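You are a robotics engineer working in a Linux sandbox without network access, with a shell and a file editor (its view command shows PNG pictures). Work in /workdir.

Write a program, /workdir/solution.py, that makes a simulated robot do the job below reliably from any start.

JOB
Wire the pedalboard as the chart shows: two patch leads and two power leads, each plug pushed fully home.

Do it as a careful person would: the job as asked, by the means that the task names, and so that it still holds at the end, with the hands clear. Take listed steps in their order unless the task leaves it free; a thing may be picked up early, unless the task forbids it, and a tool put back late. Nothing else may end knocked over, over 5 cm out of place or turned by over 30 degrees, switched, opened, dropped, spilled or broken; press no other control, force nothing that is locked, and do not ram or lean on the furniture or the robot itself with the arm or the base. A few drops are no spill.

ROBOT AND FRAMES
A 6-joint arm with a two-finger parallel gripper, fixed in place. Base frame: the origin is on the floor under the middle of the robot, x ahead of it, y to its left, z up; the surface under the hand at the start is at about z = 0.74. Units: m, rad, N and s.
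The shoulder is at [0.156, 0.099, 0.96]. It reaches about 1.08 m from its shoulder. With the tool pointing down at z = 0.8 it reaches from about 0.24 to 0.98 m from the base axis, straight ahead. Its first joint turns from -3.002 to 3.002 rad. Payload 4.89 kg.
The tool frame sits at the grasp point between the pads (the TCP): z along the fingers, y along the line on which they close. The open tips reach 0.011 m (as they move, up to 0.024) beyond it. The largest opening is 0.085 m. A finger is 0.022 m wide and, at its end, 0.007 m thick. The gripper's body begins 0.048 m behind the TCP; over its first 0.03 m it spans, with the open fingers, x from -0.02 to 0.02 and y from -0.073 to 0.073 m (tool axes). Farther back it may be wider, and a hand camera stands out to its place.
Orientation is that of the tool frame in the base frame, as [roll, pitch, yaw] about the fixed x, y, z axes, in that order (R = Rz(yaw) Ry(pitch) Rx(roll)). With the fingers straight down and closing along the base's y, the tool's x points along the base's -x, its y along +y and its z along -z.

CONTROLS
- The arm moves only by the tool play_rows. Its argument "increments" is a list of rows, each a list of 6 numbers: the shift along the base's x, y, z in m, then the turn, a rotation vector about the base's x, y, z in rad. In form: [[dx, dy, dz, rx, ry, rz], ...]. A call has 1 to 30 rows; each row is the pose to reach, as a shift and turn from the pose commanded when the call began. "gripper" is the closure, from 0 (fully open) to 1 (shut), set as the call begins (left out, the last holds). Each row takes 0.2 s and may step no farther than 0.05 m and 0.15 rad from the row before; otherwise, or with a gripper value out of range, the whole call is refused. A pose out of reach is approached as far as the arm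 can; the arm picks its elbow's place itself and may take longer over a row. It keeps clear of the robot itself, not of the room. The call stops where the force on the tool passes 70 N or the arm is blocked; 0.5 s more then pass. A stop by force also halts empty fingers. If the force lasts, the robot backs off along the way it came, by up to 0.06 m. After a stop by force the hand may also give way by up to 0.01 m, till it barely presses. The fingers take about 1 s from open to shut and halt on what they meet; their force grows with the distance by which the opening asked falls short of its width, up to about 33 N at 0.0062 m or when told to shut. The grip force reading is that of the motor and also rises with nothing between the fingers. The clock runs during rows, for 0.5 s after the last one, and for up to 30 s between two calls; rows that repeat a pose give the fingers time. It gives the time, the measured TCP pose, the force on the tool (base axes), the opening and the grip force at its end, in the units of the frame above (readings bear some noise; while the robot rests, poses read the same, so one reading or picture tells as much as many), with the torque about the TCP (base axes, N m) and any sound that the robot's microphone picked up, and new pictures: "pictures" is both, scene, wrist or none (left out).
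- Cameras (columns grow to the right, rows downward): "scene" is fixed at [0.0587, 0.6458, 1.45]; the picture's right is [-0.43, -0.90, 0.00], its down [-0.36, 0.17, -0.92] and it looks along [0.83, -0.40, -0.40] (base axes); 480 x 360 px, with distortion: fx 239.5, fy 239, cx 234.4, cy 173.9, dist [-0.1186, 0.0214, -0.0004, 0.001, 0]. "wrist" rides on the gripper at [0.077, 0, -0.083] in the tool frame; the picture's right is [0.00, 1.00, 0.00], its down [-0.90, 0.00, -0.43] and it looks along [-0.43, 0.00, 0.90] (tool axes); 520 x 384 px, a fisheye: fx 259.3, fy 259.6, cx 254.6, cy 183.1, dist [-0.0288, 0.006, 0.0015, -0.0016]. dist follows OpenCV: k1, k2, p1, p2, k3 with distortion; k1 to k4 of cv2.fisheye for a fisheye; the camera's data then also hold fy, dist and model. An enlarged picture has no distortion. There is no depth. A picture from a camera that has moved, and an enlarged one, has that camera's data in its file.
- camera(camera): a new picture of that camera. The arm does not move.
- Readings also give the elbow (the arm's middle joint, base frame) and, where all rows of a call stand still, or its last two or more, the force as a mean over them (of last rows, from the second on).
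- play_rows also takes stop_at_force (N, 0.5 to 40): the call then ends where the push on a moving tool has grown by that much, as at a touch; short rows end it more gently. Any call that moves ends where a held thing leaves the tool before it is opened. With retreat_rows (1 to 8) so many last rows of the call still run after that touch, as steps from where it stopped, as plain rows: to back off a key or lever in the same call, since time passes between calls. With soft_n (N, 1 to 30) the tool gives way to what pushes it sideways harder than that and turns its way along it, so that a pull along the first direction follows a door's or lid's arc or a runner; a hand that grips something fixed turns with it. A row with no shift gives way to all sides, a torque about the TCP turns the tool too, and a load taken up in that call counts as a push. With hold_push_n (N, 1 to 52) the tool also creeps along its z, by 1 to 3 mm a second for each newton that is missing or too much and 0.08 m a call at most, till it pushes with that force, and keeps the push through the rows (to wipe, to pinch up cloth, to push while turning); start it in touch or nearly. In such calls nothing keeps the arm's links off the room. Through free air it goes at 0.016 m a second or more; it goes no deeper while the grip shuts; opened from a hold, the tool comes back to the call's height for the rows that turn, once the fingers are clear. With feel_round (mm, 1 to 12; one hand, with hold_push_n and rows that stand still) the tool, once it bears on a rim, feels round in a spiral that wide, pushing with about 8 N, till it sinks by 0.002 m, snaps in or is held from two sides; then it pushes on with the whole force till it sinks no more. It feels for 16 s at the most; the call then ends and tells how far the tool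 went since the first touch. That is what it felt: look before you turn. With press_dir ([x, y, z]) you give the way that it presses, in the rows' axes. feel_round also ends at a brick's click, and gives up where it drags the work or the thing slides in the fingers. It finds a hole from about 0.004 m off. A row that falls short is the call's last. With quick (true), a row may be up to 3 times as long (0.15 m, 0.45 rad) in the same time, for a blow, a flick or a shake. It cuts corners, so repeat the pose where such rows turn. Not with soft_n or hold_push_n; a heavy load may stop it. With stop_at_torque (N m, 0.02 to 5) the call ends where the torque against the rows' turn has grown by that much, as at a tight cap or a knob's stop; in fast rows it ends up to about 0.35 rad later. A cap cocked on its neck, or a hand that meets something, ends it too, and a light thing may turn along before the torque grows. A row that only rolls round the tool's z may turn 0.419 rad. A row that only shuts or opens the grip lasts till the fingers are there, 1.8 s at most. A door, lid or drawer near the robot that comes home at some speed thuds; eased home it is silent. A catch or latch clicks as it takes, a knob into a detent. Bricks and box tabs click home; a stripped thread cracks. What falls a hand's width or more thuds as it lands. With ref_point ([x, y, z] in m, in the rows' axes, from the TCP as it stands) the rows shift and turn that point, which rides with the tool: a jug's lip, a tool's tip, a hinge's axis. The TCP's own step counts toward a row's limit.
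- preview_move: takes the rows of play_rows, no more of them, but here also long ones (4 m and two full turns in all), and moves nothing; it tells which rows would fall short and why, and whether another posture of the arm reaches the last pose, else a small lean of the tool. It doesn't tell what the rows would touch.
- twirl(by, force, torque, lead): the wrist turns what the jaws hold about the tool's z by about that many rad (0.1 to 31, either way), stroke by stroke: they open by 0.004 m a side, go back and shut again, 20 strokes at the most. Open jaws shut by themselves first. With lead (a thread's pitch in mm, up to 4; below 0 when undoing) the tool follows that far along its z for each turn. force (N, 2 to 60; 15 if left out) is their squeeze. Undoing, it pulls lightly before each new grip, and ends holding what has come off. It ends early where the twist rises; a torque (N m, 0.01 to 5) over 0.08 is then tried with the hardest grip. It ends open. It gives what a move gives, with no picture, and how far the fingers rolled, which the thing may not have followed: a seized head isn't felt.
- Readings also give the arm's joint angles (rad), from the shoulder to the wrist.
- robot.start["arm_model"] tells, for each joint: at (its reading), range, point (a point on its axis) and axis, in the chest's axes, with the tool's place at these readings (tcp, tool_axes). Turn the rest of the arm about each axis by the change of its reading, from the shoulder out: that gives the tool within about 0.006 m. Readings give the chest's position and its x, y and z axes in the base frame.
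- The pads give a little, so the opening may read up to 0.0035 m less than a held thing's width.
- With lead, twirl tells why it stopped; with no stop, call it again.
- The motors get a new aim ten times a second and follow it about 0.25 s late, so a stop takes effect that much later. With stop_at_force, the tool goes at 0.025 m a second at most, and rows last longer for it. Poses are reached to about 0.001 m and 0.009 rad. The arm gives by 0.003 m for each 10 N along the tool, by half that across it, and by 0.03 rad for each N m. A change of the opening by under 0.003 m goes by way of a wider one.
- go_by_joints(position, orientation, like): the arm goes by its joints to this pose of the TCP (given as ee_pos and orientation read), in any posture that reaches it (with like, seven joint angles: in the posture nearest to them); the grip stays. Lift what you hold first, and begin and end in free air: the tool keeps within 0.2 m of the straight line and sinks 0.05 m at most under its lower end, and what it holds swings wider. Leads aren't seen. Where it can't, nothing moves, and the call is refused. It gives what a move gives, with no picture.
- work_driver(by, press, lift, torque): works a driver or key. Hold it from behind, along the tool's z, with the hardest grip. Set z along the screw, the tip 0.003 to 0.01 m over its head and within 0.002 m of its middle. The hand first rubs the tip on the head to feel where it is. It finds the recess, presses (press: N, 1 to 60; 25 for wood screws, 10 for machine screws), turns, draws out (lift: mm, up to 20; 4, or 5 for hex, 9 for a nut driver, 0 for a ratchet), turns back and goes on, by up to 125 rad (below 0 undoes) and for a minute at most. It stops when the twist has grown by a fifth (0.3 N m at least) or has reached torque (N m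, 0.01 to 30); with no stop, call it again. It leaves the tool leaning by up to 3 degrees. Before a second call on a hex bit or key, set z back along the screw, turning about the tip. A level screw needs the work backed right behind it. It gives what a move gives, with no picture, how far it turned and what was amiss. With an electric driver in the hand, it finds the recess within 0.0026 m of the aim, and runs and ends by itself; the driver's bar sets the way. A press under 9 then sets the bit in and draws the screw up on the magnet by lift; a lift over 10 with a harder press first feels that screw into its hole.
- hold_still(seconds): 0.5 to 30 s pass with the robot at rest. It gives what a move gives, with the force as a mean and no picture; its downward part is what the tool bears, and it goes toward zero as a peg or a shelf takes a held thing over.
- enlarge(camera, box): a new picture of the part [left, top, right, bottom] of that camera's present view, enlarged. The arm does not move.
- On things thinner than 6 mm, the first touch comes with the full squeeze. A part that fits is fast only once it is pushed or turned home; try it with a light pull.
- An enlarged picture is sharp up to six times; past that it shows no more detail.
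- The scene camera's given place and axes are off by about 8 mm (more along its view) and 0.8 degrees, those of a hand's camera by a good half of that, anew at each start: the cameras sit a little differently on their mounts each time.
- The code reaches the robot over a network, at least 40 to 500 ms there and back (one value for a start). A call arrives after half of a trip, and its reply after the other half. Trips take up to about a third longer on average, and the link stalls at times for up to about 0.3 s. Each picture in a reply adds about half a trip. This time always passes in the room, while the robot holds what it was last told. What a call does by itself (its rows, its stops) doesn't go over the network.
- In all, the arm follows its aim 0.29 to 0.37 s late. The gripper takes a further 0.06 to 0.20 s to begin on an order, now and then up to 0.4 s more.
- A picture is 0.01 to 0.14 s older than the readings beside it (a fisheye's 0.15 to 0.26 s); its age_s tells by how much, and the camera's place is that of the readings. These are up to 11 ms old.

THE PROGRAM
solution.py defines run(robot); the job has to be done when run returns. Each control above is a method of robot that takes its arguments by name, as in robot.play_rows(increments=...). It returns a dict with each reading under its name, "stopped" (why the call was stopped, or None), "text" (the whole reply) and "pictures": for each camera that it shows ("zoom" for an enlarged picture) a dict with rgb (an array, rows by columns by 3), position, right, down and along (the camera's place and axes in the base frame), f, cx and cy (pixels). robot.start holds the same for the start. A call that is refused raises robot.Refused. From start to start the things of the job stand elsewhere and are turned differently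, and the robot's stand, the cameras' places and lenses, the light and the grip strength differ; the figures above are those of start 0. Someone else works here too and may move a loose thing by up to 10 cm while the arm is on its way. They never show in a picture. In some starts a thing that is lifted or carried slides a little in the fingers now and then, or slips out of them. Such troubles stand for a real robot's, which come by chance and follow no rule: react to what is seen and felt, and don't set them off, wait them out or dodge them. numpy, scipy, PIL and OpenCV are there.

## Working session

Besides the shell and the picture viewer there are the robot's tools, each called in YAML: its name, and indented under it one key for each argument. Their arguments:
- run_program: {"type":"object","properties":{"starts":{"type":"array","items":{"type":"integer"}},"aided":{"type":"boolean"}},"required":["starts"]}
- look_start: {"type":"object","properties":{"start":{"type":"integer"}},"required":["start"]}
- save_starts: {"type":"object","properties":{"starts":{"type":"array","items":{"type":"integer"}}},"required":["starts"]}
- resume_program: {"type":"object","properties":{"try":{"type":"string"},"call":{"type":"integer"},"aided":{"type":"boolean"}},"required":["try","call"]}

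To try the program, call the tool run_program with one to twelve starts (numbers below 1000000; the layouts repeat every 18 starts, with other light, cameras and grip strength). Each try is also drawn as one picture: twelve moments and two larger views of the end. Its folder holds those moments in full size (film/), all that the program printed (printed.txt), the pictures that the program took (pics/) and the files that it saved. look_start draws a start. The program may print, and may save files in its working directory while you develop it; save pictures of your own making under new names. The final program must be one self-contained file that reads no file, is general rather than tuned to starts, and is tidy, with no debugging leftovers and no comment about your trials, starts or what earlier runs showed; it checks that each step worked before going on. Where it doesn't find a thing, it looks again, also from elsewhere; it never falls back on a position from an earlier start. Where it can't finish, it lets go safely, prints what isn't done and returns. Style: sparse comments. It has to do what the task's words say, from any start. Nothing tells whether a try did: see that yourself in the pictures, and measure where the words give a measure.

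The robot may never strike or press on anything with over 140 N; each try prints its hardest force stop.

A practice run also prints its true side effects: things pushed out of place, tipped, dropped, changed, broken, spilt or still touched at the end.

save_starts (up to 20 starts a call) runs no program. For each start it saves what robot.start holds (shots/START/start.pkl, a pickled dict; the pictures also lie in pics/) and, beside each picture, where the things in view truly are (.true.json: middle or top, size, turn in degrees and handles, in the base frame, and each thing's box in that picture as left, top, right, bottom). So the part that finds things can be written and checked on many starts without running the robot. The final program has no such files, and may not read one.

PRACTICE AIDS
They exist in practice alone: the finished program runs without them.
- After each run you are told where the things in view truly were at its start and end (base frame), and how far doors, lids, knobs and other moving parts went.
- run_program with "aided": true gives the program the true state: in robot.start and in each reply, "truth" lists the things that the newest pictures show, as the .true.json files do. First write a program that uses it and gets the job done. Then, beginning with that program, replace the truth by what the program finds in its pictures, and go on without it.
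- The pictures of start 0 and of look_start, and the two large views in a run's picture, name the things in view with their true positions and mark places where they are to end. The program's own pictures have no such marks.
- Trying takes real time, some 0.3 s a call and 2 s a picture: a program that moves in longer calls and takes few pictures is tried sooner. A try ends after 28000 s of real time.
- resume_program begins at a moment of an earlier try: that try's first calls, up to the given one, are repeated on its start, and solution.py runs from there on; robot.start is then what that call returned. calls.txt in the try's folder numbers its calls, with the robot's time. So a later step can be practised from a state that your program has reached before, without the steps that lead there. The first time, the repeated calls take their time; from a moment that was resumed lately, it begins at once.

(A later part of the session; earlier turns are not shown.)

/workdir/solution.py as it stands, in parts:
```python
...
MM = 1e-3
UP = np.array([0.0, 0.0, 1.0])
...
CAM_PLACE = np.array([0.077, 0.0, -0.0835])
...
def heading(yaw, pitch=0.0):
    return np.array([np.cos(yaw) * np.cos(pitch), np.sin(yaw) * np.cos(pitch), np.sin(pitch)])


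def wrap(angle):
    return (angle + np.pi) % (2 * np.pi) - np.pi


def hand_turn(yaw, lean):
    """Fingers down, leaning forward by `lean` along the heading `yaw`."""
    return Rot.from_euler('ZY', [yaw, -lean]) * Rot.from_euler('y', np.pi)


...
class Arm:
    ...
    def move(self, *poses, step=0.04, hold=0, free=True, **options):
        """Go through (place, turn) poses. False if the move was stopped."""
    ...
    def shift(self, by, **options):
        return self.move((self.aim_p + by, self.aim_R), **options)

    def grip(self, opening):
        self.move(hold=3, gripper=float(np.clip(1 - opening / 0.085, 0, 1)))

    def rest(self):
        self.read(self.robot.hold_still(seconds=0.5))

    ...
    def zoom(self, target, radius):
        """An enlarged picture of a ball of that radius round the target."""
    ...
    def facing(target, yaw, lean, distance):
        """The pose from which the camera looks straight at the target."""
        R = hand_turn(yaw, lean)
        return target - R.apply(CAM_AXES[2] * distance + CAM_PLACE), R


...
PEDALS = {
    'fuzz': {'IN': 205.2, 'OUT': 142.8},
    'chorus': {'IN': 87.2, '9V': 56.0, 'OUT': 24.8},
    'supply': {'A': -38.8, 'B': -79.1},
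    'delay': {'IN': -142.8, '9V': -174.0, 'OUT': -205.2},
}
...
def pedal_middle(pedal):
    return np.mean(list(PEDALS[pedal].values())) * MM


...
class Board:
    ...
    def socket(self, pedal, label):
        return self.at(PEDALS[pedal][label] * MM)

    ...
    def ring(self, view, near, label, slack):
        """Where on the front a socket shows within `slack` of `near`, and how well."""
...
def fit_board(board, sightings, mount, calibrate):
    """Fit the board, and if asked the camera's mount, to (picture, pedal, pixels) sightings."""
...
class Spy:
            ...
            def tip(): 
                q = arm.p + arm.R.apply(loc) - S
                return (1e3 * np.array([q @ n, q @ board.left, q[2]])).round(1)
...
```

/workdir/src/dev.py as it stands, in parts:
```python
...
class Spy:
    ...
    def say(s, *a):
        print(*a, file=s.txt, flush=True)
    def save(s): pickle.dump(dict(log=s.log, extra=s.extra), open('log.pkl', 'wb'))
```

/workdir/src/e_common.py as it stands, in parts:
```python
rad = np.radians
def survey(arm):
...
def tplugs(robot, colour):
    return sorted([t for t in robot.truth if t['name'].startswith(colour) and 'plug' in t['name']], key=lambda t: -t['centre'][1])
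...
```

```bash
cd /workdir
cat > src/30_plug.py <<'EOF'


class Kind:
    """A plug's make: a pin, an eight-sided body and a black boot. Given in mm, kept in m."""

    def __init__(self, pin, pin_r, body, half, boot, boot_r, cable_r, holds):
        self.pin, self.pin_r, self.half, self.cable_r = pin * MM, pin_r * MM, half * MM, cable_r * MM
        self.rear, self.length = (pin + body) * MM, (pin + body + boot) * MM
        self.middle = (self.pin + self.rear) / 2
        self.holds = np.array(holds) * MM
        corner = half / np.cos(np.pi / 8)
        self.parts = {
            'pin': self.solid(16, [(0, 0.4 * pin_r), (1.6, pin_r), (pin, pin_r)]),
            'body': self.solid(8, [(pin, corner - 0.8), (pin + 0.8, corner),
                                   (pin + body - 2.2, corner), (pin + body, 0.68 * corner)]),
            'boot': self.solid(16, [(pin + body, boot_r[0]), (pin + body + boot, boot_r[1])]),
            'cable': self.solid(16, [(pin + body + boot, cable_r), (pin + body + boot + 6, cable_r)]),
        }

    def solid(self, sides, rings):
        turn = (np.arange(sides) + 0.5) * 2 * np.pi / sides
        return np.array([[self.middle - back * MM, r * MM * np.cos(a), r * MM * np.sin(a)]
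                         for back, r in rings for a in turn])


PATCH = Kind(pin=30, pin_r=3.17, body=35, half=6.65, boot=8.7, boot_r=(4.0, 3.0), cable_r=2.5, holds=(48, 45, 52, 56))
POWER = Kind(pin=9.5, pin_r=2.75, body=26, half=5.58, boot=9, boot_r=(3.3, 2.2), cable_r=2.0, holds=(24.5, 28))

# The chart: each lead's make and its two sockets, from left to right.
LEADS = {
    'yellow': (PATCH, [('fuzz', 'OUT'), ('chorus', 'IN')]),
    'orange': (PATCH, [('chorus', 'OUT'), ('delay', 'IN')]),
    'white': (POWER, [('chorus', '9V'), ('supply', 'A')]),
    'purple': (POWER, [('supply', 'B'), ('delay', '9V')]),
}


class Plug:
    """A plug's pose: the middle of its body and its turn, x toward the tip."""

    def __init__(self, colour, middle, turn):
        self.colour, self.kind = colour, LEADS[colour][0]
        self.middle, self.turn = np.array(middle, float), turn
        self.axis, self.side, _ = turn.as_matrix().T
        self.yaw, self.pitch = np.arctan2(self.axis[1], self.axis[0]), np.arcsin(np.clip(self.axis[2], -1, 1))

    @classmethod
    def level(cls, colour, middle, yaw):
        return cls(colour, middle, Rot.from_euler('z', yaw))

    @classmethod
    def seated(cls, colour, board, socket):
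        kind = LEADS[colour][0]
        return cls.level(colour, board.socket(*socket) - (kind.middle - kind.pin) * board.inward, board.yaw)

    def at(self, back):
        """The point on the axis that far behind the tip."""
        return self.middle + np.multiply.outer(self.kind.middle - np.asarray(back), self.axis)

    def place(self, points):
        return self.middle + points @ self.turn.as_matrix().T

    def nudged(self, by):
        """Shifted along its own x, y, z, then turned about its own z and y."""
        return Plug(self.colour, self.place(np.array(by[:3])), self.turn * Rot.from_euler('ZY', by[3:]))

    def carried(self, p, R):
        return Plug(self.colour, p + R.apply(self.middle), R * self.turn)

    def seen_from(self, p, R):
        return Plug(self.colour, R.inv().apply(self.middle - p), R.inv() * self.turn)
EOF
cat > src/e_data.py <<'EOF'

def truth_plugs(robot, colour, board):
    out = []
    for t in tplugs(robot, colour):
        k = LEADS[colour][0]; yaw = rad(t['yaw'] + 90)
        m = np.array(t['centre']) + heading(yaw) * (k.length / 2 - k.middle)
        if m[2] < 0.748: m[2] = 0.74 + k.half
        out.append(Plug.level(colour, m, yaw))
    return out
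def hand_for(plug, back, lean, clear):
    R = hand_turn(plug.yaw, lean); axis = R.apply(UP); g = plug.at(back)
    tipz = 0.74 + clear + 0.011 * np.sin(lean)
    return g + axis * ((g[2] - tipz) / np.cos(lean) - 0.0237), R
def travel(arm, p, R, **kw):
    z = max(arm.p[2], p[2], 0.865)
    poses = [(np.r_[arm.aim_p[:2], max(0.865, arm.aim_p[2])], arm.aim_R)] if arm.p[2] < 0.86 else []
    if p[2] < 0.86: poses.append((np.r_[p[:2], 0.865], R))
    arm.move(*poses, (p, R), **kw)
def above(arm, target, yaw, h, back):
    R = hand_turn(yaw, 0)
    p = target + h * UP - back * heading(yaw) - R.apply(CAM_PLACE)
    r = np.hypot(p[0] - 0.06, p[1])
    if r > 0.87: p[:2] -= (p[:2] - [0.06, 0]) * (1 - 0.87 / r)
    travel(arm, p, R, hold=2)
def locate(arm, board, seated):
    travel(arm, *arm.facing(board.at(0, 0.05, 0.035), board.yaw, rad(29), 0.31)); arm.rest()
    S = []
    for pedal in ('fuzz', 'delay'):
        labels = [l for l in PEDALS[pedal] if (pedal, l) not in seated]
        v = arm.zoom(board.at(pedal_middle(pedal)), 0.055)
        px = board.rings(v, pedal, 0.008, labels)
        if px: S.append((v.pic, pedal, px))
    if S:
        b, _, rms = fit_board(board, S, arm.mount, False)
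        arm.robot.say('locate', [list(s[2]) for s in S], ((b.middle - board.middle) * 1e3).round(1), np.degrees(b.yaw - board.yaw).round(2), round(rms * 1e3, 2)); board = b
    return board
def run(robot):
    robot = Spy(robot); say = robot.say
    try:
        arm = Arm(robot); board = survey(arm); lean = rad(12); seated = []
        board = locate(arm, board, seated)
        for colour, (kind, socks) in LEADS.items():
            socks = list(socks)
            for k in range(2):
                robot.tag = 'wide'; P = []
                mid = np.mean([PEDALS[p][l] for p, l in socks]) * MM
                for left in sorted((0.24, 0, -0.24), key=lambda y: abs(y - mid)):
                    t = board.at(left, -0.13, -0.036)
                    above(arm, t, board.yaw, 0.32, 0.06); arm.zoom(t, 0.16)
                    P = [p for p in truth_plugs(robot, colour, board) if p.middle[2] < 0.775]
                    if len(P) == 2 - k: break
                if not P: say('no plug'); break
                if len(P) == 2:
                    j = 1 if np.mean([(p.middle - board.middle) @ board.left for p in P]) > mid else 0
                    plug, sock = P[j], socks.pop(j)
                else: plug, sock = P[0], socks.pop(0)
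                say('PLUG', colour, sock, plug.middle.round(3), np.degrees(plug.yaw).round())
                if abs(wrap(plug.yaw)) > 2 or (plug.middle - board.middle) @ board.inward > -0.05: say('skip'); continue
                robot.tag = 'top'; above(arm, plug.middle, board.yaw, 0.21, 0.02); arm.zoom(plug.middle, 0.07)
                plug = min(truth_plugs(robot, colour, board) or [plug], key=lambda q: np.linalg.norm(q.middle - plug.middle))
                if k == 0 and colour in ('orange', 'purple'):
                    robot.tag = 'high'
                    p, R = hand_for(plug, kind.holds[0], 0, 0.0052)
                    travel(arm, p + 0.012 * UP, R, gripper=1 - (2 * kind.half + 0.008) / 0.085); arm.move((p, R), step=0.004, hold=1)
                    arm.grip(0); arm.shift(0.02 * UP, step=0.007); arm.zoom(plug.middle + 0.02 * UP, 0.04)
                    say('HIGH', arm.width, [(t['centre'], t['yaw'], t['tilt']) for t in tplugs(robot, colour)])
                    arm.move((p + 0.001 * UP, R), step=0.007); arm.grip(2 * kind.half + 0.008)
                robot.tag = 'hover'
                p, R = hand_for(plug, kind.holds[0], lean, 0.0008)
                travel(arm, p + 0.05 * UP, R, hold=2, gripper=1 - (2 * kind.half + 0.008) / 0.085); arm.zoom(plug.middle, 0.045)
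                plug = min(truth_plugs(robot, colour, board) or [plug], key=lambda q: np.linalg.norm(q.middle - plug.middle))
                p, R = hand_for(plug, kind.holds[0], lean, 0.0008)
                arm.move((p + 0.014 * UP, R)); arm.move((p, R), step=0.003, stop_at_force=4)
                arm.grip(0); held = plug.seen_from(arm.p, arm.R); held = Plug(colour, held.middle * [1, 0, 1], hand_turn(0, lean).inv())
                say('width', arm.width)
                robot.tag = 'held'; arm.zoom(plug.middle, 0.04); robot.log[-1]['held'] = (colour, held.middle, held.turn.as_quat())
                R = hand_turn(board.yaw, lean); S = board.socket(*sock); n = board.inward
                goal = S - R.apply(held.at(0))
                arm.move((arm.aim_p + 0.06 * UP, arm.aim_R), (goal - 0.04 * n + 0.028 * UP, R), (goal - 0.013 * n, R), step=0.02, hold=2)
                robot.tag = 'pre'; v = arm.zoom(held.carried(arm.p, arm.R).at(kind.length / 2 - 0.006), kind.length / 2 + 0.008); robot.log[-1]['held'] = (colour, held.middle, held.turn.as_quat()); robot.log[-1]['sock'] = (board.middle, board.yaw, sock)
                spot, q = board.ring(v, S, sock[1], 0.004); say('ring', ((spot - S) * 1e3).round(1), round(q, 2), 'width', arm.width)
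                c = held.carried(arm.p, arm.R).at(kind.length / 2)
                say('inhand', [((np.array(t['centre']) - c).round(4) * 1e3, t['yaw'], t['tilt']) for t in tplugs(robot, colour) if t['centre'][2] > 0.77 and abs(t['centre'][1] - c[1]) < 0.02])
                if arm.width < 0.008: say('lost'); arm.grip(0.02); continue
                robot.tag = 'push'; arm.move((goal - 0.003 * n, R), step=0.005); o = []
                for depth in np.r_[2.5, np.arange(6, kind.pin * 1e3 - 3, 8), kind.pin * 1e3 + np.arange(0, 8, 1.2)]:
                    arm.move((goal + depth * MM * n, R), step=0.004, hold=2, free=False)
                    q = held.carried(arm.p, arm.R).at(0) - S; o.append(f"{q @ n * 1e3:.1f}:{-arm.force @ n:.1f}")
                    if -arm.force @ n > 15: break
                say('push', *o, 'side', arm.force.round(1))
                arm.shift(-0.0015 * n, free=False); arm.grip(2 * kind.half + 0.007); arm.shift(0.03 * UP, step=0.01)
                seated.append(sock); robot.tag = 'locate'; board = locate(arm, board, seated)
                robot.tag = 'seat'; arm.zoom(Plug.seated(colour, board, sock).middle, 0.04); robot.log[-1]['sock'] = (board.middle, board.yaw, sock, colour)
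    finally:
        robot.save()
EOF
cat src/[123]0_*.py src/dev.py src/e_common.py src/e_data.py > solution.py; python3 -c "import solution"
```

```text
(no output)
```

run_program:
  starts: [7,0,15,16,13,5]
  aided: true

```text
start 7: the program crashed; ended at 258 s after 205 calls; force stops 0; side effects: none; picture: runs/009_start7/film.png
truly, at the start (base frame, m): yellow patch lead middle [0.735, 0.139, 0.745]; yellow patch plug middle [0.847, 0.151, 0.747], turned -104.0 degrees; yellow patch plug middle [0.826, 0.073, 0.747], turned -104.0 degrees; white power lead middle [0.737, 0.075, 0.743]; white power plug middle [0.835, 0.035, 0.746], turned -90.0 degrees; orange patch lead middle [0.696, -0.028, 0.744]; orange patch plug middle [0.806, -0.046, 0.747], turned -120.0 degrees; orange patch plug middle [0.766, -0.115, 0.747], turned -120.0 degrees; purple power lead middle [0.763, -0.167, 0.745]; purple power plug middle [0.852, -0.099, 0.746], turned -83.0 degrees; purple power plug middle [0.862, -0.179, 0.746], turned -83.0 degrees
truly, at the end (base frame, m): yellow patch lead middle [0.835, 0.103, 0.801]; yellow patch plug middle [0.899, 0.169, 0.781], turned -89.0 degrees; yellow patch plug middle [0.9, 0.113, 0.781], turned -88.0 degrees; white power lead middle [0.776, 0.074, 0.755]; white power plug middle [0.892, 0.083, 0.782], turned -92.0 degrees; white power plug middle [0.846, 0.018, 0.746], turned -95.0 degrees; orange patch lead middle [0.804, -0.036, 0.766]; orange patch plug middle [0.901, 0.051, 0.781], turned -89.0 degrees; orange patch plug middle [0.9, -0.116, 0.781], turned -89.0 degrees; purple power lead middle [0.838, -0.143, 0.783]; purple power plug middle [0.9, -0.091, 0.758], turned -150.0 degrees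; purple power plug middle [0.894, -0.186, 0.746], turned 148.0 degrees; yellow scrap tray middle [0.77, 0.53, 0.755], turned -90.0 degrees; pedalboard middle [0.977, 0.028, 0.781], turned -89.0 degrees; white-topped valve middle [0.92, 0.575, 0.789], turned -90.0 degrees; valve block middle [0.92, 0.575, 0.75], turned -90.0 degrees
Traceback (most recent call last):
  File "solution.py", line 475, in run
    plug, sock = P[j], socks.pop(j)
                       ~~~~~~~~~^^^
IndexError: pop index out of range

start 0: the program crashed; ended at 61 s after 32 calls; force stops 0; side effects: none; picture: runs/009_start0/film.png
truly, at the start (base frame, m): yellow patch lead middle [0.708, 0.332, 0.744]; yellow patch plug middle [0.806, 0.388, 0.747], turned -81.0 degrees; yellow patch plug middle [0.818, 0.309, 0.747], turned -81.0 degrees; white power lead middle [0.645, 0.098, 0.743]; white power plug middle [0.698, 0.19, 0.746], turned -52.0 degrees; white power plug middle [0.747, 0.127, 0.746], turned -52.0 degrees; orange patch lead middle [0.578, -0.04, 0.744]; orange patch plug middle [0.662, 0.035, 0.747], turned -69.0 degrees; orange patch plug middle [0.69, -0.04, 0.747], turned -69.0 degrees; purple power lead middle [0.626, -0.197, 0.743]; purple power plug middle [0.727, -0.164, 0.746], turned -94.0 degrees; purple power plug middle [0.721, -0.244, 0.746], turned -94.0 degrees; tailpiece stud middle [0.68, -0.402, 0.756], turned -90.0 degrees; tailpiece stud middle [0.68, -0.458, 0.756], turned -90.0 degrees; parts board middle [0.75, -0.43, 0.751], turned -90.0 degrees
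truly, at the end (base frame, m): yellow patch lead middle [0.708, 0.332, 0.744]; yellow patch plug middle [0.806, 0.388, 0.747], turned -81.0 degrees; yellow patch plug middle [0.818, 0.309, 0.747], turned -81.0 degrees; white power lead middle [0.645, 0.098, 0.743]; white power plug middle [0.698, 0.19, 0.746], turned -52.0 degrees; white power plug middle [0.747, 0.127, 0.746], turned -52.0 degrees; orange patch lead middle [0.578, -0.04, 0.744]; orange patch plug middle [0.662, 0.035, 0.747], turned -69.0 degrees; orange patch plug middle [0.69, -0.04, 0.747], turned -69.0 degrees; purple power lead middle [0.626, -0.197, 0.743]; purple power plug middle [0.727, -0.164, 0.746], turned -94.0 degrees; purple power plug middle [0.721, -0.244, 0.746], turned -94.0 degrees; tailpiece stud middle [0.68, -0.402, 0.756], turned -90.0 degrees; bridge middle [0.815, -0.405, 0.769], turned -90.0 degrees; parts board middle [0.75, -0.43, 0.751], turned -90.0 degrees; tailpiece stud middle [0.68, -0.458, 0.756], turned -90.0 degrees
Traceback (most recent call last):
  File "solution.py", line 475, in run
    plug, sock = P[j], socks.pop(j)
                       ~~~~~~~~~^^^
IndexError: pop index out of range

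start 15: the program crashed; ended at 254 s after 173 calls; force stops 0; side effects: none; picture: runs/009_start15/film.png
truly, at the start (base frame, m): yellow patch lead middle [0.619, 0.211, 0.744]; yellow patch plug middle [0.725, 0.249, 0.747], turned -91.0 degrees; yellow patch plug middle [0.723, 0.169, 0.747], turned -91.0 degrees; white power lead middle [0.649, 0.09, 0.743]; white power plug middle [0.755, 0.08, 0.746], turned -117.0 degrees; white power plug middle [0.718, 0.009, 0.746], turned -117.0 degrees; orange patch lead middle [0.594, -0.045, 0.744]; orange patch plug middle [0.704, -0.068, 0.747], turned -122.0 degrees; orange patch plug middle [0.661, -0.135, 0.747], turned -122.0 degrees; purple power lead middle [0.659, -0.248, 0.743]; purple power plug middle [0.759, -0.211, 0.746], turned -92.0 degrees; purple power plug middle [0.757, -0.291, 0.746], turned -92.0 degrees; pedalboard middle [0.883, -0.068, 0.781], turned -87.0 degrees
truly, at the end (base frame, m): yellow patch lead middle [0.719, -0.079, 0.781]; yellow patch plug middle [0.791, -0.01, 0.781], turned -74.0 degrees; yellow patch plug middle [0.807, -0.064, 0.781], turned -74.0 degrees; white power lead middle [0.649, 0.074, 0.743]; white power plug middle [0.754, 0.059, 0.746], turned -116.0 degrees; white power plug middle [0.723, 0.012, 0.746], turned -105.0 degrees; orange patch lead middle [0.753, -0.232, 0.769]; orange patch plug middle [0.824, -0.124, 0.781], turned -74.0 degrees; orange patch plug middle [0.871, -0.285, 0.781], turned -74.0 degrees; purple power lead middle [0.659, -0.248, 0.743]; purple power plug middle [0.759, -0.211, 0.746], turned -92.0 degrees; purple power plug middle [0.757, -0.291, 0.746], turned -92.0 degrees; tailpiece stud middle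 [0.68, -0.502, 0.756], turned -90.0 degrees; bridge middle [0.815, -0.505, 0.769], turned -90.0 degrees; parts board middle [0.75, -0.53, 0.751], turned -90.0 degrees; tailpiece stud middle [0.68, -0.558, 0.756], turned -90.0 degrees
Traceback (most recent call last):
  File "solution.py", line 475, in run
    plug, sock = P[j], socks.pop(j)
                       ~~~~~~~~~^^^
IndexError: pop index out of range

start 16: the program ran to its end; ended at 371 s after 283 calls; force stops 0; side effects: none; picture: runs/009_start16/film.png
truly, at the start (base frame, m): yellow patch lead middle [0.634, 0.154, 0.745]; yellow patch plug middle [0.709, 0.238, 0.747], turned -63.0 degrees; yellow patch plug middle [0.746, 0.167, 0.747], turned -63.0 degrees; white power lead middle [0.685, 0.089, 0.743]; white power plug middle [0.792, 0.108, 0.746], turned -101.0 degrees; white power plug middle [0.771, 0.031, 0.746], turned -102.0 degrees; orange patch lead middle [0.64, -0.008, 0.744]; orange patch plug middle [0.751, -0.033, 0.747], turned -122.0 degrees; orange patch plug middle [0.709, -0.093, 0.747], turned -121.0 degrees; purple power lead middle [0.711, -0.268, 0.743]; purple power plug middle [0.802, -0.213, 0.746], turned -81.0 degrees; purple power plug middle [0.814, -0.293, 0.746], turned -81.0 degrees; tailpiece stud middle [0.73, -0.452, 0.756], turned -90.0 degrees; tailpiece stud middle [0.73, -0.508, 0.756], turned -90.0 degrees
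truly, at the end (base frame, m): yellow patch lead middle [0.743, 0.156, 0.768]; yellow patch plug middle [0.845, 0.19, 0.781], turned -87.0 degrees; yellow patch plug middle [0.848, 0.134, 0.781], turned -86.0 degrees; white power lead middle [0.752, 0.049, 0.761]; white power plug middle [0.844, 0.103, 0.781], turned -87.0 degrees; white power plug middle [0.85, 0.008, 0.781], turned -87.0 degrees; orange patch lead middle [0.76, -0.017, 0.768]; orange patch plug middle [0.852, 0.072, 0.781], turned -86.0 degrees; orange patch plug middle [0.862, -0.095, 0.781], turned -87.0 degrees; purple power lead middle [0.759, -0.084, 0.766]; purple power plug middle [0.852, -0.032, 0.781], turned -87.0 degrees; purple power plug middle [0.858, -0.127, 0.781], turned -87.0 degrees; pedalboard middle [0.929, 0.052, 0.781], turned -87.0 degrees; wiring chart middle [1.15, 0.054, 0.873], turned -85.0 degrees

start 13: the program ran to its end; ended at 373 s after 204 calls; force stops 0; side effects: none; picture: runs/009_start13/film.png
truly, at the start (base frame, m): yellow patch lead middle [0.584, 0.274, 0.744]; yellow patch plug middle [0.652, 0.363, 0.747], turned -58.0 degrees; yellow patch plug middle [0.694, 0.295, 0.747], turned -58.0 degrees; white power lead middle [0.629, 0.142, 0.743]; white power plug middle [0.698, 0.223, 0.746], turned -63.0 degrees; white power plug middle [0.735, 0.151, 0.746], turned -63.0 degrees; orange patch lead middle [0.59, 0.08, 0.745]; orange patch plug middle [0.703, 0.075, 0.747], turned -112.0 degrees; orange patch plug middle [0.67, 0.002, 0.747], turned -114.0 degrees; purple power lead middle [0.712, -0.25, 0.743]; pedalboard middle [0.884, 0.137, 0.781], turned -92.0 degrees
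truly, at the end (base frame, m): yellow patch lead middle [0.724, 0.237, 0.788]; yellow patch plug middle [0.815, 0.282, 0.781], turned -92.0 degrees; yellow patch plug middle [0.813, 0.226, 0.781], turned -92.0 degrees; white power lead middle [0.663, 0.122, 0.743]; white power plug middle [0.697, 0.231, 0.746], turned -47.0 degrees; white power plug middle [0.792, 0.111, 0.746], turned -80.0 degrees; orange patch lead middle [0.726, 0.073, 0.785]; orange patch plug middle [0.811, 0.164, 0.781], turned -92.0 degrees; orange patch plug middle [0.805, -0.004, 0.781], turned -92.0 degrees; purple power lead middle [0.712, -0.25, 0.743]; purple power plug middle [0.766, -0.159, 0.746], turned -53.0 degrees; purple power plug middle [0.814, -0.222, 0.746], turned -53.0 degrees; yellow scrap tray middle [0.67, 0.63, 0.755], turned -90.0 degrees; pedalboard middle [0.886, 0.137, 0.781], turned -92.0 degrees; white-topped valve middle [0.82, 0.675, 0.789], turned -90.0 degrees; valve block middle [0.82, 0.675, 0.75], turned -90.0 degrees

start 5: the program ran to its end; ended at 417 s after 256 calls; force stops 0; side effects: none; picture: runs/009_start5/film.png
truly, at the start (base frame, m): yellow patch lead middle [0.66, 0.119, 0.743]; yellow patch plug middle [0.754, 0.181, 0.747], turned -77.0 degrees; yellow patch plug middle [0.772, 0.103, 0.747], turned -77.0 degrees; white power lead middle [0.74, 0.074, 0.742]; white power plug middle [0.846, 0.117, 0.746], turned -122.0 degrees; white power plug middle [0.803, 0.049, 0.746], turned -122.0 degrees; orange patch lead middle [0.702, -0.184, 0.745]; orange patch plug middle [0.79, -0.116, 0.747], turned -73.0 degrees; orange patch plug middle [0.815, -0.191, 0.747], turned -74.0 degrees; purple power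 lead middle [0.715, -0.278, 0.743]; purple power plug middle [0.821, -0.263, 0.746], turned -104.0 degrees; purple power plug middle [0.801, -0.34, 0.746], turned -104.0 degrees; pedalboard middle [0.98, -0.075, 0.781], turned -91.0 degrees
truly, at the end (base frame, m): yellow patch lead middle [0.825, 0.0, 0.773]; yellow patch plug middle [0.908, 0.069, 0.781], turned -90.0 degrees; yellow patch plug middle [0.907, 0.013, 0.781], turned -90.0 degrees; white power lead middle [0.84, -0.051, 0.761]; white power plug middle [0.876, 0.057, 0.746], turned -70.0 degrees; white power plug middle [0.899, -0.112, 0.781], turned -93.0 degrees; orange patch lead middle [0.808, -0.133, 0.765]; orange patch plug middle [0.906, -0.049, 0.781], turned -90.0 degrees; orange patch plug middle [0.904, -0.217, 0.781], turned -91.0 degrees; purple power lead middle [0.802, -0.198, 0.764]; purple power plug middle [0.898, -0.153, 0.781], turned -91.0 degrees; purple power plug middle [0.897, -0.248, 0.781], turned -91.0 degrees; pedalboard middle [0.981, -0.075, 0.781], turned -91.0 degrees; wiring chart middle [1.188, -0.045, 0.873], turned -92.0 degrees
```

```bash
cd /workdir; mkdir -p keep; cp -r runs/009_* keep/; ls keep; for r in keep/009*; do echo == $r; grep -v '#' $r/trace.txt | sed 's/array//g; s/  */ /g' | grep -v '^locate\|^width' | tr '\n' ' ' | sed 's/PLUG/\n/g' | cut -c1-330; echo; done
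```

```text
009_start0
009_start13
009_start15
009_start16
009_start5
009_start7
== keep/009_start0
board [0.8067 0.0302 0.7813] -0.62 [-0.1 -0.4 2.2 5.7 4.6 -6.1] 0.085 
 yellow ('chorus', 'IN') [0.807 0.307 0.747] 9.0 skip 

== keep/009_start13
board [0.8151 0.139 0.7825] -2.05 [-0.4 2.7 -4. 11.2 0.6 -0.9] 0.055 
 yellow ('chorus', 'IN') [0.685 0.289 0.747] 32.0 ring [-0. -0.9 0.9] 0.96 width 0.0132 inhand [(([-0. , 0.1, 0.3]), -92.0, 90)] push 2.6:0.1 5.9:2.0 13.0:4.4 19.4:7.4 26.3:10.0 27.2:10.0 29.8:9.4 31.0:9.5 30.9:13.0 31.0:17.0 side [-17.1 -3.4 -1.1] 
 yellow ('fuzz', 'OUT') [0.652 0.361 0.747] 69.0 ring [-0. -0.6 0.8] 0.83 width 0.014 inhand [(([-0.2, -0.1, -0.2]), -91.0, 90)] push 2.6:0.4 4.4:3.7 13.5:3.3 20.1:7.2 26.6:11.5 28.1:10.6 28.9:11.0 30.1:10.2 30.9:10.5 31.7:11.3 31.7:16.4 side [-16.5 -1.9 -1.8] 
 orange ('chorus', 'OUT') [0.693 0.079 0.747] -22.0 HIGH 0.0133 [([0.701, 0.075, 0.768], -112.0, 90), ([0.67, 0.001, 0.747], -113.0, 90)] ring [-0. -0.4 0.7] 0.92 width 0.0132 inhand [(([ 0.7, -0.4, -0. ]), -92.0, 90)] push 2.0:2.3 5.6:2.5 12.4:4.1 19.6:8.3 26.9:10.3 28.1:9.8 29.2:10.1 30.3:10.0 30.8:11.6 30.8:16.7 side [-16.8 -
 orange ('delay', 'IN') [0.669 0.013 0.747] -65.0 ring [-0. -0.8 0.1] 0.95 width 0.0135 inhand [(([-0.2, -0.3, 0.3]), -92.0, 89)] push 2.6:1.6 6.5:1.9 12.7:5.8 19.4:12.6 26.7:13.4 28.4:12.4 29.9:12.3 31.1:13.6 31.4:16.2 side [-16.3 -1.6 -0.3] 
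 white ('supply', 'A') [0.735 0.151 0.746] 27.0 ring [-0. -0.8 0.5] 0.71 width 0.0108 inhand [(([ 1.1, 0.5, -0.3]), -92.0, 90)] push 0.5:10.5 0.9:18.3 side [-18. 9. 1.1] 
 white ('chorus', '9V') [0.7 0.224 0.746] 35.0 ring [-0. -0.4 0.9] 0.69 width 0.0043 inhand [] lost 
 purple ('supply', 'B') [ 0.766 -0.159 0.746] 37.0 skip 
 purple ('delay', '9V') [ 0.766 -0.159 0.746] 37.0 skip 

== keep/009_start15
board [ 0.8135 -0.0728 0.7821] 3.24 [-1.6 -1.9 4.6 4.9 -4.1 -4.1] 0.083 
 yellow ('chorus', 'IN') [0.712 0.169 0.747] -1.0 ring [ 0. -0.3 0.3] 0.96 width 0.0133 inhand [(([-0.1, -0. , -0.2]), -87.0, 90)] push 2.0:0.4 4.5:2.9 13.0:3.9 19.8:6.8 28.2:9.2 29.2:8.8 30.6:8.8 31.4:12.0 31.4:15.9 side [-15.8 -2.5 -1. ] 
 yellow ('fuzz', 'OUT') [0.687 0.178 0.747] 59.0 ring [-0. 0.2 0.1] 0.94 width 0.0141 inhand [(([-0.4, 0.1, 0.6]), -87.0, 89)] push 2.4:0.4 4.6:2.1 12.4:4.0 19.1:9.3 26.6:10.6 28.5:9.9 29.2:10.8 30.3:9.8 31.4:10.1 31.8:12.7 31.8:15.3 side [-15.5 2.9 0.4] 
 orange ('delay', 'IN') [ 0.652 -0.129 0.747] -32.0 HIGH 0.0132 [([0.704, -0.068, 0.747], -122.0, 90), ([0.661, -0.135, 0.766], -122.0, 90)] ring [ 0. -0.3 0.2] 0.95 width 0.0131 inhand [(([-0.1, -0.5, 0. ]), -87.0, 90)] push 2.8:1.7 6.2:2.0 12.8:4.1 20.1:8.4 28.3:9.8 29.5:9.1 31.0:9.8 31.0:14.9 31.0:15.1 side [-15.2 1.4 -1. ] 
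 orange ('chorus', 'OUT') [ 0.702 -0.079 0.747] 51.0 ring [ 0. -0.1 0.2] 0.97 width 0.0141 inhand [(([0.8, 0.4, 0.6]), -86.0, 90)] push 2.0:0.5 5.7:2.4 13.8:3.8 19.3:8.0 26.2:11.8 27.4:10.8 29.0:11.1 30.6:11.4 31.1:12.2 31.5:18.1 side [-18.2 1.9 0.1] 
 white ('supply', 'A') [0.721 0.007 0.746] -14.0 ring [ 0.1 -0.9 -2.3] 0.17 width 0.004 inhand [] lost 

== keep/009_start16
board [0.8587 0.0482 0.7816] 3.39 [ 1.7 0.4 -8. 2.9 6.6 -6. ] 0.055 
 yellow ('chorus', 'IN') [0.737 0.162 0.747] 27.0 ring [ 0. -0.7 0.3] 0.98 width 0.0132 inhand [(([-0.1, -0.4, 0.5]), -86.0, 89)] push 1.8:-0.0 4.6:2.9 12.5:1.9 19.4:5.9 25.9:12.2 27.1:11.7 28.6:11.3 29.9:11.5 31.7:11.4 31.9:11.4 32.3:15.9 side [-15.6 -5.9 0.8] 
 yellow ('fuzz', 'OUT') [0.711 0.249 0.747] 58.0 ring [ 0. -0.4 0.5] 0.96 width 0.0142 inhand [(([ 0.6, -0.3, 0.3]), -87.0, 90)] push 2.4:0.3 6.2:0.6 13.4:3.9 19.7:7.2 26.7:10.6 27.3:11.3 28.6:10.7 29.9:10.0 31.3:10.6 31.5:12.1 31.5:17.0 side [-16.8 -3.5 -0. ] 
 orange ('chorus', 'OUT') [ 0.742 -0.027 0.747] -32.0 HIGH 0.0133 [([0.75, -0.034, 0.766], -122.0, 90), ([0.708, -0.094, 0.747], -121.0, 90)] ring [ 0. -0.1 0.5] 0.98 width 0.0132 inhand [(([-0. , -0.3, 0.1]), -87.0, 90)] push 2.5:0.3 5.9:1.5 13.1:3.0 20.4:6.8 28.0:9.5 29.1:9.3 30.6:9.0 30.8:8.8 32.1:10.6 32.0:14.7 32.1:19.7 sid
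 orange ('delay', 'IN') [ 0.708 -0.085 0.747] -67.0 ring [ 0. -0.3 0.3] 0.99 width 0.0139 inhand [(([-0.3, -0.1, 0.1]), -87.0, 90)] push 2.8:0.5 6.5:1.5 12.6:3.8 19.8:7.5 27.0:12.4 27.5:11.7 29.0:11.6 31.0:11.6 31.6:12.2 31.7:17.5 side [-17.4 -2.5 -1. ] 
 white ('supply', 'A') [0.771 0.031 0.746] -12.0 ring [ 0.1 -1.1 0.1] 0.92 width 0.0112 inhand [(([0.1, 0.3, 0.3]), -87.0, 90)] push 2.3:0.4 4.7:3.7 6.7:7.4 8.7:5.8 10.1:6.0 10.7:8.2 10.8:10.5 10.8:13.0 10.8:17.8 side [-17.6 -3.5 1.6] 
 white ('chorus', '9V') [0.795 0.109 0.746] 12.0 ring [ 0. -0.3 0.3] 0.8 width 0.0113 inhand [(([ 0.3, -0.2, 0.5]), -87.0, 90)] push 1.9:1.1 5.2:4.3 7.8:6.6 9.6:6.1 10.7:6.4 10.7:10.6 10.7:14.1 10.7:16.8 side [-16.7 -2.4 0.2] 
 purple ('supply', 'B') [ 0.802 -0.213 0.746] 9.0 HIGH 0.0111 [([0.803, -0.213, 0.766], -81.0, 90), ([0.814, -0.293, 0.746], -81.0, 90)] ring [ 0. -0.4 0.3] 0.93 width 0.0111 inhand [(([0.2, 0.1, 0.1]), -86.0, 90)] push 2.0:1.7 5.1:3.8 8.6:6.6 9.8:6.3 10.8:6.0 10.9:8.6 10.9:12.7 10.9:17.5 side [-17.3 -3.3 1.1] 
 purple ('delay', '9V') [ 0.809 -0.277 0.746] -58.0 ring [ 0. -0.6 0.2] 0.94 width 0.0114 inhand [(([-0. , -0.2, 0.1]), -86.0, 90)] push 2.7:2.4 5.2:3.8 8.1:6.4 9.8:6.0 9.8:6.0 11.0:7.2 11.1:10.3 11.4:15.0 12.0:13.1 side [-12.8 -5.3 0.3] 

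== keep/009_start5
board [ 0.9104 -0.0731 0.7807] -1.12 [-2.1 -4.9 -0.9 -5.8 -0.1 2.7] 0.065 
 yellow ('chorus', 'IN') [0.762 0.101 0.747] 13.0 ring [0. 0.6 0.8] 0.98 width 0.0132 inhand [(([-0.3, -0.5, -0.2]), -91.0, 90)] push 2.6:0.1 6.5:0.5 13.4:3.1 20.4:5.7 27.3:9.1 29.2:9.1 31.3:8.9 31.8:9.0 32.2:10.6 32.3:17.5 side [-17.6 -2.6 2.2] 
 yellow ('fuzz', 'OUT') [0.754 0.171 0.747] 70.0 ring [0. 0.8 0.4] 0.98 width 0.0138 inhand [(([-0. , -0.2, -0. ]), -91.0, 90)] push 2.7:0.2 5.8:1.4 12.8:1.8 20.1:4.5 27.1:9.1 28.5:9.2 30.0:8.8 30.2:9.0 31.9:9.2 32.4:10.0 32.6:13.3 side [-13.3 0.9 -0.9] 
 orange ('chorus', 'OUT') [ 0.78 -0.119 0.747] 17.0 HIGH 0.0133 [([0.791, -0.116, 0.766], -73.0, 90), ([0.815, -0.192, 0.747], -74.0, 90)] ring [0. 0.9 0.9] 0.97 width 0.013 inhand [(([-0.1, -0.1, 0.4]), -91.0, 90)] push 2.6:-0.1 6.0:1.3 13.4:3.1 20.1:6.0 27.6:9.0 28.8:9.2 30.2:9.0 31.5:8.9 32.0:10.8 32.0:12.8 32.1:17.0 side [-1
 orange ('delay', 'IN') [ 0.81 -0.183 0.747] -43.0 ring [0. 0.6 0.5] 0.98 width 0.0136 inhand [(([ 0.2, -0.1, 0.5]), -91.0, 90)] push 1.5:-0.0 5.3:0.1 13.3:3.3 20.4:7.2 27.5:9.1 29.1:9.2 29.9:9.1 31.5:8.9 31.7:14.0 31.8:17.2 side [-17.1 0.9 1.6] 
 white ('supply', 'A') [0.831 0.047 0.746] 90.0 ring [0. 0.6 0.6] 0.91 width 0.0113 inhand [(([-0.4, -0.3, -0.1]), -91.0, 90)] push 2.2:1.1 5.1:3.9 7.8:8.5 9.0:6.6 11.1:6.6 11.5:7.7 11.5:13.3 11.5:13.3 11.7:17.8 side [-17.8 2.2 3. ] 
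 white ('chorus', '9V') [0.876 0.057 0.746] 20.0 skip 
 purple ('supply', 'B') [ 0.821 -0.263 0.746] -14.0 HIGH 0.0114 [([0.821, -0.262, 0.765], -104.0, 90), ([0.801, -0.34, 0.746], -104.0, 90)] ring [0. 0.8 0.4] 0.91 width 0.0111 inhand [(([-0.2, -0.2, -0. ]), -91.0, 90)] push 2.3:1.2 5.0:3.7 7.0:7.5 9.2:6.1 10.3:6.1 11.0:7.7 11.0:12.0 11.0:16.6 side [-16.6 3. 3.2] 
 purple ('delay', '9V') [ 0.803 -0.337 0.746] -52.0 ring [0. 0.9 0.7] 0.9 width 0.0111 inhand [(([-0.1, -0.1, 0.6]), -91.0, 90)] push 1.4:1.0 4.9:3.8 7.6:6.9 8.7:5.9 9.6:6.0 10.6:6.7 10.6:11.2 11.5:11.8 13.0:12.2 side [-12.2 2.8 1. ] 

== keep/009_start7
board [0.9077 0.0266 0.7815] 0.91 [-1.5 0. -1.5 -1.6 2.9 0.2] 0.062 
 yellow ('fuzz', 'OUT') [0.837 0.154 0.747] -14.0 ring [-0. 0.2 0.3] 0.97 width 0.0131 inhand [(([ 0.6, -0.1, -0.2]), -89.0, 90)] push 2.4:0.1 5.8:1.2 13.3:3.7 19.8:8.3 27.1:10.4 28.9:9.6 29.7:9.9 30.5:9.4 31.0:12.9 31.3:17.0 side [-17. -0. -0.4] 
 yellow ('chorus', 'IN') [0.827 0.065 0.747] -25.0 ring [ 0. -0. 0.5] 0.97 width 0.0145 inhand [(([-0.1, -0.1, 0.9]), -89.0, 90)] push 1.9:0.1 6.0:1.3 12.9:3.0 20.2:8.1 27.5:10.7 28.4:10.3 29.3:10.5 31.1:10.3 31.6:11.3 31.6:16.2 side [-16.2 0. -0.7] 
 orange ('chorus', 'OUT') [ 0.797 -0.041 0.747] -30.0 HIGH 0.0132 [([0.806, -0.046, 0.767], -120.0, 90), ([0.766, -0.115, 0.747], -120.0, 90)] ring [-0. 0.5 0.6] 0.97 width 0.0133 inhand [(([-0.6, -0.1, -0.1]), -89.0, 90)] push 2.3:-0.1 6.0:1.5 12.8:2.8 20.2:7.3 27.4:9.2 28.7:8.8 29.5:9.0 31.4:9.1 31.4:12.2 31.4:17.5 side [-17.6
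 orange ('delay', 'IN') [ 0.76 -0.107 0.747] -49.0 ring [-0. 0.2 0.2] 0.97 width 0.0131 inhand [(([ 0. , -0.2, -0. ]), -89.0, 90)] push 2.4:0.7 5.7:1.1 12.2:4.2 19.1:8.6 26.8:10.1 27.2:13.7 27.4:15.7 side [-15.7 1. -1.3] 
 white ('supply', 'A') [0.835 0.035 0.746] 0.0 ring [ 0.1 -4. 1.7] 0.21 width 0.0 inhand [] lost 
 white ('chorus', '9V') [0.835 0.115 0.746] 0.0 ring [-0. 0.3 0.6] 0.84 width 0.0112 inhand [(([ 0.5, -0.4, -0.1]), -89.0, 90)] push 1.6:5.7 4.2:7.5 7.5:8.8 7.7:7.7 9.0:10.1 9.4:14.0 9.4:15.2 side [-15.2 0.1 0.8] 
 purple ('supply', 'B') [ 0.9 -0.091 0.758] -60.0 skip 
```

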